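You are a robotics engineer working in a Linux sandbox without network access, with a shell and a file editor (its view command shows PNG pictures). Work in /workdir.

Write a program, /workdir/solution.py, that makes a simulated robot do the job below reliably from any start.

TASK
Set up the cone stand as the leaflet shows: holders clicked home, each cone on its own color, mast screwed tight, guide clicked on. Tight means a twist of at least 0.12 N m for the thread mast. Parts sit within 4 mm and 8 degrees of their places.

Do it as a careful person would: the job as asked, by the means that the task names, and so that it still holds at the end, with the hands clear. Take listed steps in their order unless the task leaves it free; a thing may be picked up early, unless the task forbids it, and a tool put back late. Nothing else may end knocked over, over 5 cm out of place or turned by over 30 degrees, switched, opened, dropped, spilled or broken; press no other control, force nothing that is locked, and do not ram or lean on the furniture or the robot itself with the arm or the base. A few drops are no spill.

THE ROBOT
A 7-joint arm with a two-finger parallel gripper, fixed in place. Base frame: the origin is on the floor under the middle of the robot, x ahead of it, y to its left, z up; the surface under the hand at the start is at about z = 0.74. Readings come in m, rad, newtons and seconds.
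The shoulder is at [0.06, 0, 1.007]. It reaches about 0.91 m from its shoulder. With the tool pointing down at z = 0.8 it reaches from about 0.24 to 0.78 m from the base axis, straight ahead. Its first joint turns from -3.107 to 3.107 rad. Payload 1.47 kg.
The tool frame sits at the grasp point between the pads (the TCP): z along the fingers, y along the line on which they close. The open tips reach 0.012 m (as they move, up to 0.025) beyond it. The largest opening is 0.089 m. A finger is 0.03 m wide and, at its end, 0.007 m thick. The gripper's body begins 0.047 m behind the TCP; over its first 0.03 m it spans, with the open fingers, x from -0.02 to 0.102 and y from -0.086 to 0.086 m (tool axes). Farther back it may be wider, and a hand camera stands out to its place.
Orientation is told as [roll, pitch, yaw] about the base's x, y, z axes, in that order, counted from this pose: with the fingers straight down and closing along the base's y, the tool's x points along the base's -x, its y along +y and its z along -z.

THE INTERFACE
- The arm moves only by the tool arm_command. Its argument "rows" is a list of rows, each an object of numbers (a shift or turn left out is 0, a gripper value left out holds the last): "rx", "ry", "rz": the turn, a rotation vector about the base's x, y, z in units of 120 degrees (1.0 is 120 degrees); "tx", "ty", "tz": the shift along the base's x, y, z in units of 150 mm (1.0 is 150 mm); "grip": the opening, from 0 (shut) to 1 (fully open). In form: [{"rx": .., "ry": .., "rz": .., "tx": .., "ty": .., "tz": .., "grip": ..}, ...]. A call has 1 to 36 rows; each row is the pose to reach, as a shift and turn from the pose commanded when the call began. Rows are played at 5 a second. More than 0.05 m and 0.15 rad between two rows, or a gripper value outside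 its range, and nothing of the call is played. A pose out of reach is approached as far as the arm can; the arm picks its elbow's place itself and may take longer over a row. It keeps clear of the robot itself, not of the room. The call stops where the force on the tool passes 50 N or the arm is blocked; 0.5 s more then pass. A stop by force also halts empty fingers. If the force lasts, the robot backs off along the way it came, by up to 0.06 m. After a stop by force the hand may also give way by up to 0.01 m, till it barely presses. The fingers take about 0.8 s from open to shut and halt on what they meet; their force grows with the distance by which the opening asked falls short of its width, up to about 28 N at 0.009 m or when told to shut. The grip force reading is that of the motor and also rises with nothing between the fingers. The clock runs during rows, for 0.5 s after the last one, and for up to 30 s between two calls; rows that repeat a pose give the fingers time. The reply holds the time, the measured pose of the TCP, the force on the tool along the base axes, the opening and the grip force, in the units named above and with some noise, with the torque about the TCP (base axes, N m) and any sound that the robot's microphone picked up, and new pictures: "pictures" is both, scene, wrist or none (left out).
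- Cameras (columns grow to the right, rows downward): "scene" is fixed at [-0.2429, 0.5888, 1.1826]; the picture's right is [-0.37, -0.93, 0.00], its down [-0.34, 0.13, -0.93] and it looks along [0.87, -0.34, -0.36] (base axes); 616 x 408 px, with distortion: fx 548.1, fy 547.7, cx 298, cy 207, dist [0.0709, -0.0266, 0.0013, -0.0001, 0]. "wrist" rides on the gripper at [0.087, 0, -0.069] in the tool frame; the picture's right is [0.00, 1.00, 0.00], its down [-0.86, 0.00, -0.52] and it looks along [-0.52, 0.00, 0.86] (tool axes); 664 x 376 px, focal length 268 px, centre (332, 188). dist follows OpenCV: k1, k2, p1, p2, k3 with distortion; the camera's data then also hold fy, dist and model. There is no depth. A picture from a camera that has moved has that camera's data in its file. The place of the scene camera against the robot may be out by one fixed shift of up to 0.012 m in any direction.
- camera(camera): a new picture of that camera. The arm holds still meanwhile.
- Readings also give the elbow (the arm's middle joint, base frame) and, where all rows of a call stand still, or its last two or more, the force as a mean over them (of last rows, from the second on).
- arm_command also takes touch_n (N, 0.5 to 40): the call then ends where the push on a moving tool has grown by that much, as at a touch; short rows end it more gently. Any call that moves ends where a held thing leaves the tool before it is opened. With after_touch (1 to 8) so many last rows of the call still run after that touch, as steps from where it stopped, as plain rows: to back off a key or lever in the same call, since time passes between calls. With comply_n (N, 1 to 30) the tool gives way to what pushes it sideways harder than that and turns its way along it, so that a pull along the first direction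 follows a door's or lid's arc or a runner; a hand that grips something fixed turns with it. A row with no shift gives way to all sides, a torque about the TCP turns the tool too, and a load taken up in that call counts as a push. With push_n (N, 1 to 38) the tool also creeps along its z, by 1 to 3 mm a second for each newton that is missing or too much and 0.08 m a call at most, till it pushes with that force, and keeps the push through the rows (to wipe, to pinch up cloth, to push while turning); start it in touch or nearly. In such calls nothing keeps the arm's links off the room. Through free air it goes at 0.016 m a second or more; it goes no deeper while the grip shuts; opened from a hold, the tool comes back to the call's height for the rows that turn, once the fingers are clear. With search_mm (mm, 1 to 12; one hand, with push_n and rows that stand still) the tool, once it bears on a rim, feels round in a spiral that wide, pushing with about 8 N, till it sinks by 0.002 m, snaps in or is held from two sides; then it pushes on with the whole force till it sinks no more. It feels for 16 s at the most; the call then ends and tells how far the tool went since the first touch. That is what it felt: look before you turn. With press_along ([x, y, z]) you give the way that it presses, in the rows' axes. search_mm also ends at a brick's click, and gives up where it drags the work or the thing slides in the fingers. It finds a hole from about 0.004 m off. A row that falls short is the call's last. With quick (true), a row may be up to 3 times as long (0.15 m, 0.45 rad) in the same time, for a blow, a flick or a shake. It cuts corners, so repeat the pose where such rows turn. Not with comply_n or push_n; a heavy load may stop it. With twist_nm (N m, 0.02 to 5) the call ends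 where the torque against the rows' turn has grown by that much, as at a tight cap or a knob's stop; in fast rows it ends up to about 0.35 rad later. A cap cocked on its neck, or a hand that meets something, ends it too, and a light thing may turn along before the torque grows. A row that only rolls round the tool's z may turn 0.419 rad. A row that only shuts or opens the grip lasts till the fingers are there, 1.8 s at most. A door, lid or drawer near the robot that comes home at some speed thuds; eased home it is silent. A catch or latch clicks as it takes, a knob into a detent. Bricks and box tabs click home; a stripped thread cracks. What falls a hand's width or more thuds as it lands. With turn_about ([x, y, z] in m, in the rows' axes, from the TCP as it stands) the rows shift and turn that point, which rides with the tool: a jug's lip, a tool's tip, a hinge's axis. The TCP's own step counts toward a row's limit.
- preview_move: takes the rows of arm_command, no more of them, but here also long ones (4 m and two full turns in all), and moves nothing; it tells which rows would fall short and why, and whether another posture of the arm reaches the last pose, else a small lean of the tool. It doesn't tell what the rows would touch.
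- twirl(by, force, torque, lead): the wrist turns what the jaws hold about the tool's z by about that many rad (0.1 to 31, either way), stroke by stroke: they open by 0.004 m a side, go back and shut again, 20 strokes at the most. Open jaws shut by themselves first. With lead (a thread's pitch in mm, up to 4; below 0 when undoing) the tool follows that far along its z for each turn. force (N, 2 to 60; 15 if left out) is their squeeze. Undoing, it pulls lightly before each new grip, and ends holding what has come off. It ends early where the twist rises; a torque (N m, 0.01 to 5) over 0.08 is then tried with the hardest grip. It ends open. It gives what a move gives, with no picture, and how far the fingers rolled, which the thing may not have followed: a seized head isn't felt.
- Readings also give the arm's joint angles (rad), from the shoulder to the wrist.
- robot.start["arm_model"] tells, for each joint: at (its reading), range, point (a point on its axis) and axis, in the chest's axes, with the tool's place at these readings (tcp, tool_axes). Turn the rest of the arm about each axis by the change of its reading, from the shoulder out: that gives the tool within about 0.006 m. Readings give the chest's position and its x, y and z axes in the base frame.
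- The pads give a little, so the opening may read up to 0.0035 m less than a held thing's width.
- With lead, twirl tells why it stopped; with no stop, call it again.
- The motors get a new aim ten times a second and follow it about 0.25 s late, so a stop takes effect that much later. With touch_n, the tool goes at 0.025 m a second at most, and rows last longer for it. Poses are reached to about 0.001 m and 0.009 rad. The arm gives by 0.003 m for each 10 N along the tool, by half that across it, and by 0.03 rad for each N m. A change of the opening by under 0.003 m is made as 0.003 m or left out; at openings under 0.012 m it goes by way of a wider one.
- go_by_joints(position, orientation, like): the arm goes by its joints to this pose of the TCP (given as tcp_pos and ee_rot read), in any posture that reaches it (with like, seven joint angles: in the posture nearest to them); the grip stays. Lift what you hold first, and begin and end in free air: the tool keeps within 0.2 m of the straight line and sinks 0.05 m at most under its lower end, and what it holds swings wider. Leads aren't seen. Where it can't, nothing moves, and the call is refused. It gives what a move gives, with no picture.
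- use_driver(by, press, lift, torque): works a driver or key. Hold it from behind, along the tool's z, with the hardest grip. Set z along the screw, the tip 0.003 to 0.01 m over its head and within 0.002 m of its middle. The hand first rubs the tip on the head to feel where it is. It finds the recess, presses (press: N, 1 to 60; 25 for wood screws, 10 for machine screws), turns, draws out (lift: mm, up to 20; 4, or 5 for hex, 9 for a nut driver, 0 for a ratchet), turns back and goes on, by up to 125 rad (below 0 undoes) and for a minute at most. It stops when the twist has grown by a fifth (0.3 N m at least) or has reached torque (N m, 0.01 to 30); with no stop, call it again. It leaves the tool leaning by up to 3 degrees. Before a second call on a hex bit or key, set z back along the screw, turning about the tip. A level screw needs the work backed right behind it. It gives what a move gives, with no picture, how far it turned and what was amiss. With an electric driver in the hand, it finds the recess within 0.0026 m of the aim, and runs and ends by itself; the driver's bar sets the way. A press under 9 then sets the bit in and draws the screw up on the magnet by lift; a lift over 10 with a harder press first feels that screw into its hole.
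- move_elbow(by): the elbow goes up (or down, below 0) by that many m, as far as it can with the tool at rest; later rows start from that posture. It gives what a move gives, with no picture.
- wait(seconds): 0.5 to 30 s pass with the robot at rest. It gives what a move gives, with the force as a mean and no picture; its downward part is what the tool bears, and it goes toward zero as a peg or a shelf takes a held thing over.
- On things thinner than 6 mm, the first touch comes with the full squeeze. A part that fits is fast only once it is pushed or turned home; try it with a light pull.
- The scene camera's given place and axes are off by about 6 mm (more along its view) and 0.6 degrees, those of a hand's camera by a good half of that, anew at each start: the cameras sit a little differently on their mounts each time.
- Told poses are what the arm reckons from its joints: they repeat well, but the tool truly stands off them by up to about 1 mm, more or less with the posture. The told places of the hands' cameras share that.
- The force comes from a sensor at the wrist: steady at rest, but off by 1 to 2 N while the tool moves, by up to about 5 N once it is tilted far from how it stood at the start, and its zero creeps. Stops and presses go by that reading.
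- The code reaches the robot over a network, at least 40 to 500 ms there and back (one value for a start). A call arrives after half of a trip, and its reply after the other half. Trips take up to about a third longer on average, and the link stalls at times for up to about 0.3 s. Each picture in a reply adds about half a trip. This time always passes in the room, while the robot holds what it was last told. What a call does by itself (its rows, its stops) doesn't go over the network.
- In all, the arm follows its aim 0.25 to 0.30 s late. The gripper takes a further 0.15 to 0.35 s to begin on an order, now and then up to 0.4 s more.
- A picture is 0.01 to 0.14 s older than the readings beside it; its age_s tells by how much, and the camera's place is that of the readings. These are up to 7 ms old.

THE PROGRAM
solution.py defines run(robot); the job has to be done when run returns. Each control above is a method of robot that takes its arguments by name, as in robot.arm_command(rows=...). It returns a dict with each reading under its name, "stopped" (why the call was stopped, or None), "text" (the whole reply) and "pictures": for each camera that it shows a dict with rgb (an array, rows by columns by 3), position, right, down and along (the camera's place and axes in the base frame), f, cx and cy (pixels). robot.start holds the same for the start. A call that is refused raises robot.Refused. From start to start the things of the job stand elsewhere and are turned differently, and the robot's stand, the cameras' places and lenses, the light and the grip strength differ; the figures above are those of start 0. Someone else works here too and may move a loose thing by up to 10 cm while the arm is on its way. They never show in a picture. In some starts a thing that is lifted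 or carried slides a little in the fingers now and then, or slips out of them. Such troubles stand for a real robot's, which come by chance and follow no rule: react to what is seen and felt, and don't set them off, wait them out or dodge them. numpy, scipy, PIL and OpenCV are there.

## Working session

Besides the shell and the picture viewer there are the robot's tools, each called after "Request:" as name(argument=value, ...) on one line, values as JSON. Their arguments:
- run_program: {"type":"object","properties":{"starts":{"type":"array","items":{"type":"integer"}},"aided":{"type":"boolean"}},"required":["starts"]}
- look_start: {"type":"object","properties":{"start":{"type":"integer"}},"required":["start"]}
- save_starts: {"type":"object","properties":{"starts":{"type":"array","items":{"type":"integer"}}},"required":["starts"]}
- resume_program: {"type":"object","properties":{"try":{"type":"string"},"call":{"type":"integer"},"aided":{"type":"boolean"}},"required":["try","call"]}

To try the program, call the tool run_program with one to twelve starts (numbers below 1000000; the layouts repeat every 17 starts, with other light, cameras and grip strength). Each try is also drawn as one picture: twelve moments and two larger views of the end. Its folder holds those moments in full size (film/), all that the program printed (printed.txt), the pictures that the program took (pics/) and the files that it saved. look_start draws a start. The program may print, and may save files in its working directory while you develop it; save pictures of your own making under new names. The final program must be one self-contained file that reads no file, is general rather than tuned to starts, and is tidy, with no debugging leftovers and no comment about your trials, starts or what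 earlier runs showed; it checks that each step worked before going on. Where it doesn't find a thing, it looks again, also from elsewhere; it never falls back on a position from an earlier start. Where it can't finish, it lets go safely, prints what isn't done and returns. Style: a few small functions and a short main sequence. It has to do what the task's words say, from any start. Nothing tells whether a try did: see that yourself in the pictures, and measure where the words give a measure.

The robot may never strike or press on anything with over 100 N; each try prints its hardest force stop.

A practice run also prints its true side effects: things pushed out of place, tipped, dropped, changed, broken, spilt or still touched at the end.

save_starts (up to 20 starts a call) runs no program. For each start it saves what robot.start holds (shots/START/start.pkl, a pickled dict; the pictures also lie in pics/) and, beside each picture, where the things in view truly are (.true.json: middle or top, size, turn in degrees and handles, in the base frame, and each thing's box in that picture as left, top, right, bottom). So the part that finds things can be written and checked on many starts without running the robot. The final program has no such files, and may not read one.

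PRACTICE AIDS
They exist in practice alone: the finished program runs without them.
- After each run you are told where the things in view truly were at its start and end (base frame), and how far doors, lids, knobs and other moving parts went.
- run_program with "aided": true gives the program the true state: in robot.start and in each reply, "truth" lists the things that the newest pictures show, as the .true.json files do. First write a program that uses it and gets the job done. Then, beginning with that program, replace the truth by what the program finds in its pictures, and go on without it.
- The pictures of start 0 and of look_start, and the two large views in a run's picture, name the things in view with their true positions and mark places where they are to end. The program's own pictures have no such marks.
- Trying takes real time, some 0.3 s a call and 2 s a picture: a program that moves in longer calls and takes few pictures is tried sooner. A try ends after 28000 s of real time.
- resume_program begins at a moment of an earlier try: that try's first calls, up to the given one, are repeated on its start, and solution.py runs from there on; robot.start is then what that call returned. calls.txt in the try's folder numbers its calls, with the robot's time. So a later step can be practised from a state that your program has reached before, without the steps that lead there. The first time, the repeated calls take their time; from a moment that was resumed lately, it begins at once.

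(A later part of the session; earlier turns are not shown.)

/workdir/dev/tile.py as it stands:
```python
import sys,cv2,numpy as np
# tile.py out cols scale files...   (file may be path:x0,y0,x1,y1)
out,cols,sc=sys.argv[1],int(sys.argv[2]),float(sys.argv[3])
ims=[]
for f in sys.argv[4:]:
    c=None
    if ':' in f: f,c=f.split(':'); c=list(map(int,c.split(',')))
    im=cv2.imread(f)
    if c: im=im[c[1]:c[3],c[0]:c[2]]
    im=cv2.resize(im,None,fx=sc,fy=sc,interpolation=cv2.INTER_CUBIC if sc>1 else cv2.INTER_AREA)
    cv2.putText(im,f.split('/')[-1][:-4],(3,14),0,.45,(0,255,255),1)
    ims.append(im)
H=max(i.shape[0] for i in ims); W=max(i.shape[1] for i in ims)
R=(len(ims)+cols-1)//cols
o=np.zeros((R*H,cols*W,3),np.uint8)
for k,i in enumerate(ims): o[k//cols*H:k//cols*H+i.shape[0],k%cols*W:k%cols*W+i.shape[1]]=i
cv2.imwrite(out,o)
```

```bash
cd /workdir; R=$(ls -d runs/* | tail -1); cat $R/dbg.txt | sed 's/; the commanded pose.*//';  python3 dev/tile.py dev/t.png 2 1 $(ls runs/010_start1/pics/*wrist.png | tail -3) $(ls $R/pics/*scene.png | tail -1)
```

```text
1 arm_command {} 95.2 [0.5291, 0.2327, 0.9184] F [-0.1, -0.1, -0.8] M [0.01, -0.02, 0.01] w 0.0212 28.0 []
   TRUTH [([0.531, 0.234, 0.865], -139.0, 0)]
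3 arm_command {'touch_n': 4, 'pictures': 'wrist'} 97.1 [0.5287, 0.232, 0.9052] F [0.2, -0.8, 0.0] M [0.04, 0.05, 0.04] w 0.0212 28.8 ["stopped in row 2: the force on the tool changed by as much as was asked
   short [-0.4 -0.7  6.8]
   TRUTH [([0.531, 0.234, 0.852], -139.0, 0)]
5 arm_command {'push_n': 8, 'press_along': [0, 0, -1], 'pictures': 'both'} 98.8 [0.5288, 0.232, 0.9052] F [-6.1, -3.3, 10.1] M [-0.05, 0.15, 0.03] w 0.0212 28.1 ['mean force: [-4.91, -2.88, 8.41]']
   TRUTH [([0.531, 0.234, 0.852], -139.0, 0)]
7 arm_command {'pictures': 'wrist'} 101.1 [0.5286, 0.2319, 0.9052] F [0.5, -0.4, -0.4] M [0.07, 0.04, 0.05] w 0.0283 0.2 ['mean force: [0.33, -0.35, -0.28]']
   TRUTH [([0.531, 0.233, 0.852], -139.0, 0)]
9 arm_command {} 103.2 [0.5286, 0.2319, 0.9052] F [0.5, -0.2, -0.4] M [0.04, 0.05, 0.04] w 0.0451 0.2 ['mean force: [0.46, -0.27, -0.36]']
10 arm_command {'pictures': 'both'} 104.5 [0.5289, 0.2325, 0.9711] F [0.6, -0.2, -0.3] M [0.03, 0.06, 0.03] w 0.0451 0.0 []
   short [ 0.3  0.6 -4.1]
   TRUTH [([0.531, 0.233, 0.852], -139.0, 0)]
12 arm_command {'pictures': 'wrist'} 106.7 [0.5292, 0.2326, 0.9713] F [0.0, -0.1, 0.3] M [0.01, 0.0, 0.0] w 0.0451 0.1 []
13 arm_command {'touch_n': 4} 110.3 [0.5305, 0.232, 0.9067] F [0.2, -0.5, 0.2] M [0.06, 0.02, 0.01] w 0.0451 0.0 []
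14 arm_command {'pictures': 'wrist'} 112.0 [0.5302, 0.2323, 0.9068] F [-0.9, 1.1, 0.2] M [0.14, 0.03, 0.02] w 0.0212 28.0 ['mean force: [-0.35, 0.29, 0.17]']
   TRUTH [([0.531, 0.233, 0.852], -139.0, 0)]
16 twirl {'by': 25, 'force': 15, 'torque': 0.2, 'lead': 1.25} 174.5 [0.5305, 0.2327, 0.9031] F [0.5, -0.2, 0.3] M [0.02, 0.07, 0.01] w 0.0323 0.0 ['mean force: [0.5, -0.27, 0.27]', 'fingers rolled: 18.326', 'strokes: 7']
   TRUTH [([0.531, 0.233, 0.848], -111.0, 0)]
18 twirl {'by': 25, 'force': 15, 'torque': 0.2, 'lead': 1.25} 219.3 [0.5304, 0.2325, 0.9029] F [-0.1, 0.1, 0.3] M [-0.02, -0.02, 0.01] w 0.0328 0.0 ['mean force: [-0.07, 0.15, 0.39]', 'fingers rolled: 6.842', 'strokes: 5', 'stopped: the twist at the wrist rose to the torque asked for']
   TRUTH [([0.531, 0.233, 0.847], -133.0, 0)]
20 twirl {'by': 25, 'force': 15, 'torque': 0.2, 'lead': 1.25} 231.8 [0.5306, 0.2327, 0.9029] F [0.4, 0.0, 0.2] M [0.01, 0.05, 0.02] w 0.0328 0.1 ['mean force: [0.35, 0.02, 0.25]', 'fingers rolled: 0.017', 'strokes: 2', 'stopped: the twist at the wrist rose to the torque asked for']
   TRUTH [([0.531, 0.233, 0.847], -135.0, 0)]
22 arm_command {} 233.5 [0.5306, 0.2327, 0.9029] F [0.2, -0.1, 0.3] M [0.02, 0.03, 0.02] w 0.0447 0.0 ['mean force: [0.35, -0.07, 0.24]']
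23 arm_command {'pictures': 'both'} 234.8 [0.5305, 0.2321, 0.9733] F [0.4, -0.2, 0.0] M [0.03, 0.05, 0.0] w 0.0447 0.1 []
   TRUTH [([0.531, 0.233, 0.765], -45.0, 0)]
```

View /workdir/dev/t.png

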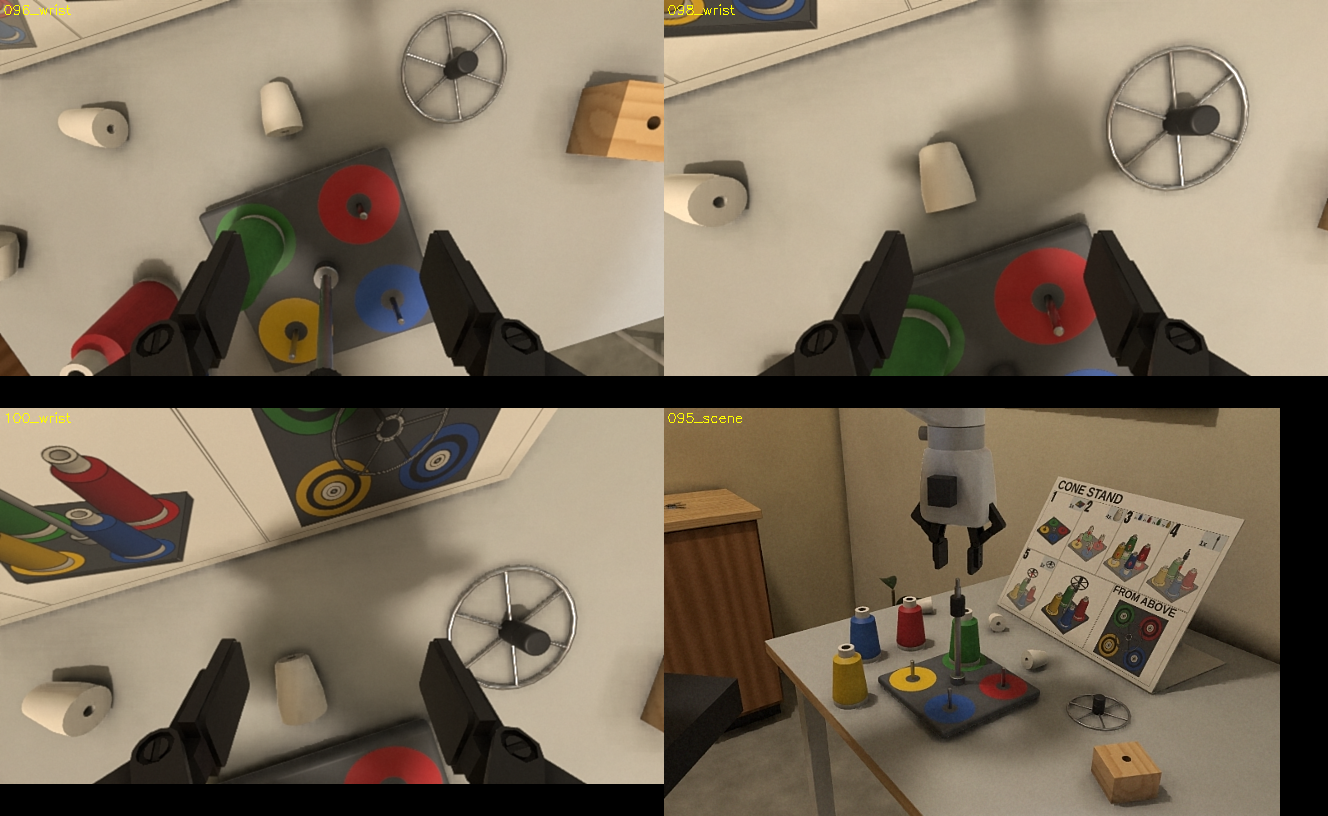

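```bash
cd /workdir; ls; ls dev runs; cat dev/base.py dev/exp.py
```

```text
dev
pics
runs
shots
solution.py
start0
dev:
__pycache__
base.py
calib.py
chroma.py
data.py
dims.py
exp.py
hand.py
lay.py
m0_0.png
m0_3.png
m1_0.png
m1_3.png
m2_0.png
m2_3.png
mont.py
mounts.pkl
side.py
t.png
t2.png
tile.py
vis.py

runs:
002_start1
003_start1
004_start1
005_start0
005_start1
005_start10
005_start11
005_start2
005_start3
005_start4
005_start5
005_start6
005_start7
005_start8
005_start9
006_start12
006_start13
006_start14
006_start15
006_start16
007_start1
008_start1
009_start1
010_start1
011_start1
import numpy as np, cv2, pickle, os, sys
from scipy.spatial.transform import Rotation as Rot
R0=np.diag([-1.,1,-1])
def rv(v): return Rot.from_rotvec(v).as_matrix()
def toolR(yaw,lean=0.):
    # camera on the side opposite to heading `yaw`; lean>0 tips the fingers towards the camera side (camera up)
    return rv([0,0,yaw])@rv([0,lean,0])@R0
class Arm:
    def __init__(s,robot):
        s.robot=robot; s.r=robot.start; s.n=0; s.log=[]
    @property
    def p(s): return np.array(s.r['tcp_pos'])
    @property
    def R(s): return Rot.from_euler('xyz',s.r['ee_rot']).as_matrix()@R0
    def call(s,name,**k):
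        s.r=getattr(s.robot,name)(**k); s.n+=1
        return s.r
    def rows(s,p,R,grip=None,step=.04,turn=.13):
        d=np.array(p)-s.p; w=Rot.from_matrix(R@s.R.T).as_rotvec()
        n=int(max(1,np.ceil(np.linalg.norm(d)/step),np.ceil(np.linalg.norm(w)/turn)))
        out=[]
        for i in range(1,n+1):
            t=d*i/n/.15; r=w*i/n/np.radians(120)
            row=dict(tx=t[0],ty=t[1],tz=t[2],rx=r[0],ry=r[1],rz=r[2])
            if grip is not None: row['grip']=grip
            out.append({k:float(v) for k,v in row.items()})
        return out
    def move(s,p,R=None,grip=None,step=.04,turn=.13,**k):
        R=s.R if R is None else R
        rows=s.rows(p,R,grip,step,turn)
        while len(rows)>35:
            s.call('arm_command',rows=rows[:30]); rows=s.rows(p,R,grip,step,turn)
        s.call('arm_command',rows=rows+rows[-1:],**k)
        print(s.n,'move',np.round(p,4),'err',np.round((s.p-p)*1000,1),np.round(np.degrees(Rot.from_matrix(R@s.R.T).magnitude()),2),s.r['stopped'],'F',s.r['ft_force'],'w',s.r['grip_width'],s.r['finger_force'],'q',s.r['joint angles'])
        return s.r
    def grip(s,w):
        s.call('arm_command',rows=[dict(grip=float(np.clip(w/.089,0,1)))]*2)
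        print(s.n,'grip',w,s.r['grip_width'],s.r['finger_force'],s.r['ft_force'])
    def shot(s,cam='wrist'):
        r=s.robot.camera(camera=cam); s.n+=1
        s.log.append({k:v for k,v in r.items()})
        pickle.dump(s.log,open('log.pkl','wb'))
        return r
    def look(s,target,dist,yaw,lean=0.):
        R=toolR(yaw,lean)
        c=np.array(target)-dist*(R@np.array([-.516,0,.856]))
        s.move(c-R@np.array([.087,0,-.069]),R)
        return s.shot()

class Kin:
    def __init__(s,start):
        m=start['arm_model']; s.q0=np.array(m['at']); s.lo,s.hi=np.array(m['range']).T
        C=np.array(start['chest axes']).T; o=np.array(start['chest position'])
        s.pt=np.array(m['point'])@C.T+o; ax=np.array(m['axis'])@C.T; s.ax=ax/np.linalg.norm(ax,axis=1)[:,None]
        s.p0=C@np.array(m['tcp'])+o; s.R0=Rot.from_matrix(C@np.array(m['tool_axes']).T).as_matrix()
    def fk(s,q):
        Rs=rv(s.ax*(np.array(q)-s.q0)[:,None]); R=np.eye(3); t=np.zeros(3); P=[];A=[]
        for i in range(7):
            P.append(R@s.pt[i]+t); A.append(R@s.ax[i])
            t=t+R@(s.pt[i]-Rs[i]@s.pt[i]); R=R@Rs[i]
        return R@s.p0+t,R@s.R0,np.array(P),np.array(A)
    def ik(s,p,R,q=None):
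        if q is None:
            w=p-.2*R[:,2]; az=np.arctan2(w[1],w[0]-.06)
            q=np.array([az,.3,0,1.5,0,1.2,0]); Rq=s.fk(q)[1]
            z1,z2=Rq[:,2],R[:,2]; c=np.cross(z1,z2); Ra=rv(c/(np.linalg.norm(c)+1e-9)*np.arctan2(np.linalg.norm(c),z1@z2))@Rq
            q[6]=np.arctan2(R[:,0]@Ra[:,1],R[:,0]@Ra[:,0])
        q=np.array(q,float)
        for it in range(80):
            pp,RR,P,A=s.fk(q)
            e=np.r_[p-pp,.3*Rot.from_matrix(R@RR.T).as_rotvec()]
            J=np.vstack([np.cross(A,pp-P).T,.3*A.T])
            Ji=J.T@np.linalg.inv(J@J.T+1e-4*np.eye(6))
            g=np.zeros(7); g[2]=-.3*q[2]
            dq=Ji@e+((np.eye(7)-Ji@J)@g if it<40 else 0)
            dq*=min(1,.4/np.abs(dq).max())
            q=q+dq; q[6]=(q[6]+np.pi)%(2*np.pi)-np.pi; q[:6]=np.clip(q[:6],s.lo[:6]+.05,s.hi[:6]-.05)
            if np.abs(dq).max()<1e-3: break
        return q,np.linalg.norm(e)
def eul(R): return Rot.from_matrix(R@R0.T).as_euler('xyz')
def goj(a,k,p,R):
    p=np.array(p,float); q,e=k.ik(p,R)
    try:
        a.call('go_by_joints',position=p.tolist(),orientation=eul(R).tolist(),like=q.tolist())
    except a.robot.Refused as ex: print('refused',ex)
    print(a.n,'goj',np.round(p,3),'ik',np.round(q,2),round(e,4),'got',a.r['joint angles'],'err',np.round((a.p-p)*1000,1),a.r['stopped'],a.r['time'])
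import sys; sys.path.insert(0,'/workdir/dev')
from base import *
import vis
UP=np.array([0,0,1.]); D=np.radians
def hand(yaw,lean=0): return toolR(yaw+np.pi,lean)
class A2(Arm):
    def __init__(s,robot,model=None):
        super().__init__(robot); s.k=Kin(model or pickle.load(open('/workdir/shots/1/start.pkl','rb')))
    def call(s,name,**k):
        r=super().call(name,**k)
        extra=[l for l in r['text'].split('\n') if l.split(':')[0] not in ('time','tcp_pos','ee_rot','ft_force','moment','grip_width','finger_force','joint angles','elbow','chest position','chest axes',"joints allow a turn about the tool's z of")]
        print(s.n,name,{a:b for a,b in k.items() if a not in('rows','position','orientation','like')},r['time'],r['tcp_pos'],'F',r['ft_force'],'M',r['moment'],'w',r['grip_width'],r['finger_force'],extra)
        return r
    def move(s,p,R=None,grip=None,step=.04,turn=.13,**k):
        R=s.R if R is None else R
        rows=s.rows(p,R,grip,step,turn)
        while len(rows)>35:
            s.call('arm_command',rows=rows[:30]); rows=s.rows(p,R,grip,step,turn)
        s.call('arm_command',rows=rows+rows[-1:],**k)
        if np.linalg.norm(s.p-p)>.002: print('   short',np.round((s.p-p)*1000,1))
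    def grip(s,w,**k): s.call('arm_command',rows=[dict(grip=float(np.clip(w/.089,0,1)))]*2,**k)
    def goj(s,p,R):
        p=np.array(p,float); q,e=s.k.ik(p,R); print('   ik',q.round(2),round(e,4))
        s.call('go_by_joints',position=p.tolist(),orientation=eul(R).tolist(),like=q.tolist())
    def truth(s,name,near=None):
        r=s.robot.camera(camera='scene'); s.n+=1; T=[t for t in r['truth'] if name in t['name']]
        if near is not None: T.sort(key=lambda t:np.linalg.norm(np.array(t['centre'][:2])-near[:2]))
        print('   TRUTH',[(t['centre'],t['yaw'],t['tilt']) for t in T[:1]])
        return T[0] if T else None
OFF=np.array([-.0004,-.0008,0])
B=np.array([.5296,.2323,.7565])
PINS=[B+rv([0,0,D(-45)])@[a*.052,b*.052,0] for a,b in((1,1),(-1,1),(-1,-1),(1,-1))]
```

```bash
cd /workdir; cat dev/vis.py dev/calib.py dev/data.py dev/tile.py; cat solution.py
```

```text
import numpy as np, cv2
from scipy.spatial.transform import Rotation
UP=np.array([0.,0,1]); TOOL_DOWN=np.diag([-1.,1,-1])
def turn(v): return Rotation.from_rotvec(v).as_matrix()
def unit(v): return v/(np.linalg.norm(v,axis=-1,keepdims=True)+1e-12)
def sample(image,uv):
    flat=uv.reshape(-1,2).astype('f4'); n=len(flat)
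    flat=np.concatenate([flat,np.zeros((-n%256 or 256,2),'f4')]).reshape(-1,256,2)
    out=cv2.remap(image,flat,None,cv2.INTER_LINEAR)
    return out.reshape((-1,)+image.shape[2:])[:n].reshape(uv.shape[:-1]+image.shape[2:])
class View:
    def __init__(s,pic,mount,opening=0.):
        s.mount=mount
        s.place=np.array(pic['position'],float); s.axes=np.array([pic['right'],pic['down'],pic['along']],float).T
        s.f=pic['f']; s.c=np.array([pic['cx'],pic['cy']])-.5
        s.rgb=cv2.GaussianBlur(pic['rgb'].astype('f4'),(0,0),.7)
        r,g,b=np.moveaxis(s.rgb,2,0); luma=(r+g+b)/3
        ch=np.dstack([luma,1.5*(r-b),(r+b-2*g)*.7])
        light=cv2.GaussianBlur(luma,(0,0),5)[...,None]+20
        gx=cv2.Scharr(ch,-1,1,0)/32/light; gy=cv2.Scharr(ch,-1,0,1)/32/light
        s.T=np.dstack([(gx*gx).sum(2),(gx*gy).sum(2),(gy*gy).sum(2)])
        s.free=np.ones(luma.shape,'f4'); s.free[:3]=s.free[-3:]=0; s.free[:,:3]=s.free[:,-3:]=0
        cv2.fillPoly(s.free,[np.array([[308,208],[356,208],[378,245],[385,310],[450,376],[214,376],[279,310],[286,245]])],0) if opening<.005 else None
    def pose(s,mount=None):
        m=s.mount if mount is None else mount
        return s.place+s.axes@m[:3],s.axes@turn(m[3:])
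    def project(s,X,mount=None):
        eye,A=s.pose(mount); d=(X-eye)@A
        return s.c+s.f*d[...,:2]/np.maximum(d[...,2:],1e-3)
    def normals(s,X,T):
        uv=s.project(X); t=unit(s.project(X+1e-4*T)-uv)
        return uv,np.stack([-t[...,1],t[...,0]],-1)
    def edges(s,uv,n,reach):
        k=np.arange(-np.ceil(reach)-1,np.ceil(reach)+1.1,.5)
        T=sample(s.T,uv[:,None]+k[:,None]*n[:,None]); nx,ny=n[:,:1],n[:,1:]
        across=T[...,0]*nx*nx+2*T[...,1]*nx*ny+T[...,2]*ny*ny
        g=np.sqrt(np.maximum(2*across-T[...,0]-T[...,2],0))
        peak=(g[:,2:-2]>=g[:,1:-3])&(g[:,2:-2]>=g[:,3:-1])
        merit=peak*g[:,2:-2]/(g[:,2:-2]+.03)*np.exp(-.5*(k[2:-2]/reach*1.5)**2)
        i=merit.argmax(1)+2; j=np.arange(len(i))
        a,b,c=g[j,i-2],g[j,i],g[j,i+2]
        off=k[i]+np.clip(.5*(a-c)/np.minimum(a-2*b+c,-1e-6),-.6,.6)
        return off,(merit.max(1)>0)*b**2/(b**2+.012**2)
def rings(rs,centres,n=48):
    a=np.arange(n)*2*np.pi/n; e=np.stack([np.cos(a),np.sin(a),0*a],1); t=np.cross(UP,e)
    return np.concatenate([c+r*e for r,c in zip(rs,centres)]),np.tile(t,(len(rs),1))
def lathe(profile,origin,axis,eye,n=32,m=6,skip=()):
    """profile rows: r,h"""
    d=eye-origin; eh=d@axis; u=unit(d-eh*axis); rho=d@u; v=np.cross(axis,u)
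    X=[];T=[]
    a=(np.arange(n)+.5)*2*np.pi/n; e=np.outer(np.cos(a),u)+np.outer(np.sin(a),v)
    for i,(r,h) in enumerate(profile):
        if i in skip: continue
        X.append(origin+h*axis+r*e); T.append(np.cross(axis,e))
    ok=[np.ones(n*len(X),bool)]
    for (r0,h0),(r1,h1) in zip(profile[:-1],profile[1:]):
        if h1-h0>.003:
            c=(r0+(r1-r0)/(h1-h0)*(eh-h0))/max(rho,1e-6); t=(np.arange(m)[:,None]+.5)/m
            for sg in (1,-1):
                e=np.clip(c,-1,1)*u+sg*np.sqrt(max(1-c*c,0))*v
                X.append(origin+(h0+t*(h1-h0))*axis+(r0+t*(r1-r0))*e); T.append(np.tile(unit((h1-h0)*axis+(r1-r0)*e),(m,1))); ok.append(np.full(m,abs(c)<1))
    X=np.concatenate(X);T=np.concatenate(T); ok=np.concatenate(ok)
    ray=X[:,None]+unit(eye-X)[:,None]*np.array([.002,.005,.01,.02,.035,.06])[:,None]-origin
    h=ray@axis; r=np.linalg.norm(ray-h[...,None]*axis,axis=-1)
    P=np.array(profile)
    inside=r<np.interp(h,P[:,1]+1e-6*np.arange(len(P)),P[:,0],0,0)-3e-4
    return X,T,ok&~inside.any(1)
def fit(views,model,x0,sigma,reaches=(6,4,3,2,2,1.5),calib=False,centre=None):
    x=np.array(x0,float); sigma=np.array(sigma,float); centre=x.copy() if centre is None else centre
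    for reach in reaches:
        H=np.diag(np.ones(len(x))); g=(centre-x)/sigma; st=[]
        for v in views:
            def at(x):
                m=x[-6:] if calib else v.mount
                X,T,ok=model(x,v.pose(m)[0],v); return v.project(X,m),v.project(X+1e-4*T,m),ok
            uv,uv2,ok=at(x); t=unit(uv2-uv); n=np.stack([-t[:,1],t[:,0]],1)
            ok=ok&(sample(v.free,uv)>.99)
            if ok.sum()<5: continue
            off,w=v.edges(uv[ok],n[ok],reach)
            J=np.stack([((at(x+1e-3*sigma*e)[0]-uv)*n).sum(1)[ok]/1e-3 for e in np.eye(len(x))],1)
            w=w/(1+(off/(.4*reach))**2)
            H+=J.T@(J*w[:,None]); g+=J.T@(w*off); st.append((w.mean(),np.median(np.abs(off))))
        x+=sigma*np.linalg.solve(H,g)
    return x,np.array(st),sigma*np.sqrt(np.diag(np.linalg.inv(H)))
def draw(v,X,ok,im=None,sc=3,col=(0,255,255)):
    if im is None: im=cv2.resize(v.rgb[...,::-1].astype('u1'),None,fx=sc,fy=sc,interpolation=cv2.INTER_CUBIC)
    for p in (v.project(X[ok])+.5)*sc-.5: cv2.circle(im,tuple(np.round(p).astype(int).clip(-999,9999).tolist()),1,col,-1)
    return im
import sys; sys.path.insert(0,'dev')
from vis import *; from data import *
np.set_printoptions(precision=2,suppress=True,linewidth=170)
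def base(x,eye,v):
    R=turn([0,0,x[3]]); c=[x[:3]+R@[a*x[4],b*x[4],0] for a,b in((1,1),(-1,1),(-1,-1),(1,-1))]
    X,T=rings([x[5]]*4+[x[6]]*4+[x[7],x[8]],c+c+[x[:3]+x[9]*UP]*2)
    return X,T,np.ones(len(X),bool)
M={}
for s in range(17):
    L,T=load(s); b=[t for t in T if t['name']=='cone stand base'][0]
    mount=np.zeros(6)
    V=[View(r['pictures']['wrist'],mount) for r in L[1:]]
    x0=np.r_[b['centre'][:2],.756,np.radians(b['yaw']),.052,.0375,.011,.012,.005,.012,np.zeros(6)]
    sg=np.r_[.01,.01,.005,.05,.005,.005,.002,.002,.002,.005,[.004]*3,[.008]*3]
    x,st,e=fit(V,base,x0,sg,(12,8,6,4,3,2,2,1.5),True)
    print(s,(x[:2]-x0[:2])*1000,'z %.1f'%(x[2]*1000),x[4:10]*1000,x[10:13]*1000,x[13:]*1000,'res',st[:,1].round(2).mean().round(2),st[-4:,1])
    M[s]=x
print(e*1000)
pickle.dump(M,open('dev/mounts.pkl','wb'))
import pickle,glob,numpy as np
def load(s):
    L=pickle.load(open(glob.glob(f'/workdir/runs/00[56]_start{s}/log.pkl')[0],'rb'))
    T={}
    for r in L:
        for t in r['truth']: T[(t['name'],tuple(t['centre']))]=t
    return L,list(T.values())
import sys,cv2,numpy as np
# tile.py out cols scale files...   (file may be path:x0,y0,x1,y1)
out,cols,sc=sys.argv[1],int(sys.argv[2]),float(sys.argv[3])
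ims=[]
for f in sys.argv[4:]:
    c=None
    if ':' in f: f,c=f.split(':'); c=list(map(int,c.split(',')))
    im=cv2.imread(f)
    if c: im=im[c[1]:c[3],c[0]:c[2]]
    im=cv2.resize(im,None,fx=sc,fy=sc,interpolation=cv2.INTER_CUBIC if sc>1 else cv2.INTER_AREA)
    cv2.putText(im,f.split('/')[-1][:-4],(3,14),0,.45,(0,255,255),1)
    ims.append(im)
H=max(i.shape[0] for i in ims); W=max(i.shape[1] for i in ims)
R=(len(ims)+cols-1)//cols
o=np.zeros((R*H,cols*W,3),np.uint8)
for k,i in enumerate(ims): o[k//cols*H:k//cols*H+i.shape[0],k%cols*W:k%cols*W+i.shape[1]]=i
cv2.imwrite(out,o)
import sys; sys.path.insert(0,'/workdir/dev')
from exp import *
def run(robot):
    sys.stdout=open('dbg.txt','w',buffering=1)
    a=A2(robot)
    if robot.start['time']>130:
        a.move([.6,.26,.9],hand(D(25),D(20)),grip=.9); a.shot(); a.move([.64,.29,.83],hand(D(25),D(20))); a.shot(); a.move([.70,.33,.83],hand(D(25),D(20))); a.shot()
        return
    a.move(a.p+[.002,.0003,0]); a.truth('thread mast')
    a.move(a.p-[0,0,.02],touch_n=4,pictures='wrist'); a.truth('thread mast')
    a.call('arm_command',rows=[{}]*3,push_n=8,press_along=[0,0,-1],pictures='both'); a.truth('thread mast')
    a.grip(.028,pictures='wrist'); a.truth('thread mast'); a.grip(.045); a.move(a.p+[0,0,.07],pictures='both'); t=a.truth('thread mast')
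    R=hand(D(25)); a.move(a.p,R,pictures='wrist'); a.move(B+[0.001,0,.15],R,touch_n=4); a.grip(0,pictures='wrist'); a.truth('thread mast')
    for i in range(3):
        a.call('twirl',by=25,force=15,torque=.2,lead=1.25); a.truth('thread mast')
    a.grip(.045); a.move(a.p+[0,0,.07],pictures='both'); a.truth('base')
```

View /workdir/start0/pics/000_scene.png

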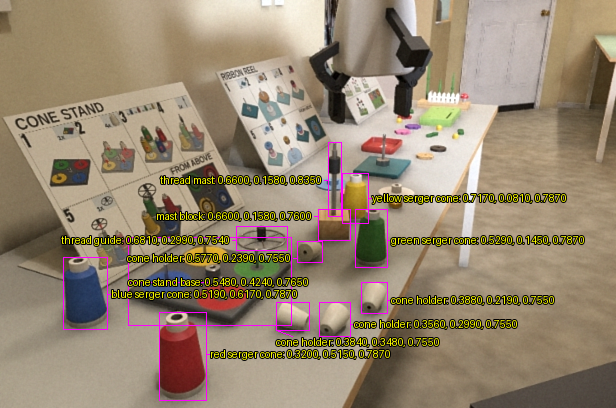

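```bash
cd /workdir; ls runs/005_start0 runs/005_start0/pics; python3 dev/tile.py dev/t.png 2 1 $(ls runs/005_start0/pics/*wrist.png | head -8)
```

```text
runs/005_start0:
calls.txt
film
film.png
log.pkl
pics
printed.txt
solution.py

runs/005_start0/pics:
000_scene.json
000_scene.png
000_wrist.json
000_wrist.png
005_wrist.json
005_wrist.png
007_wrist.json
007_wrist.png
010_wrist.json
010_wrist.png
012_wrist.json
012_wrist.png
014_wrist.json
014_wrist.png
017_wrist.json
017_wrist.png
020_wrist.json
020_wrist.png
023_wrist.json
023_wrist.png
026_wrist.json
026_wrist.png
028_wrist.json
028_wrist.png
```

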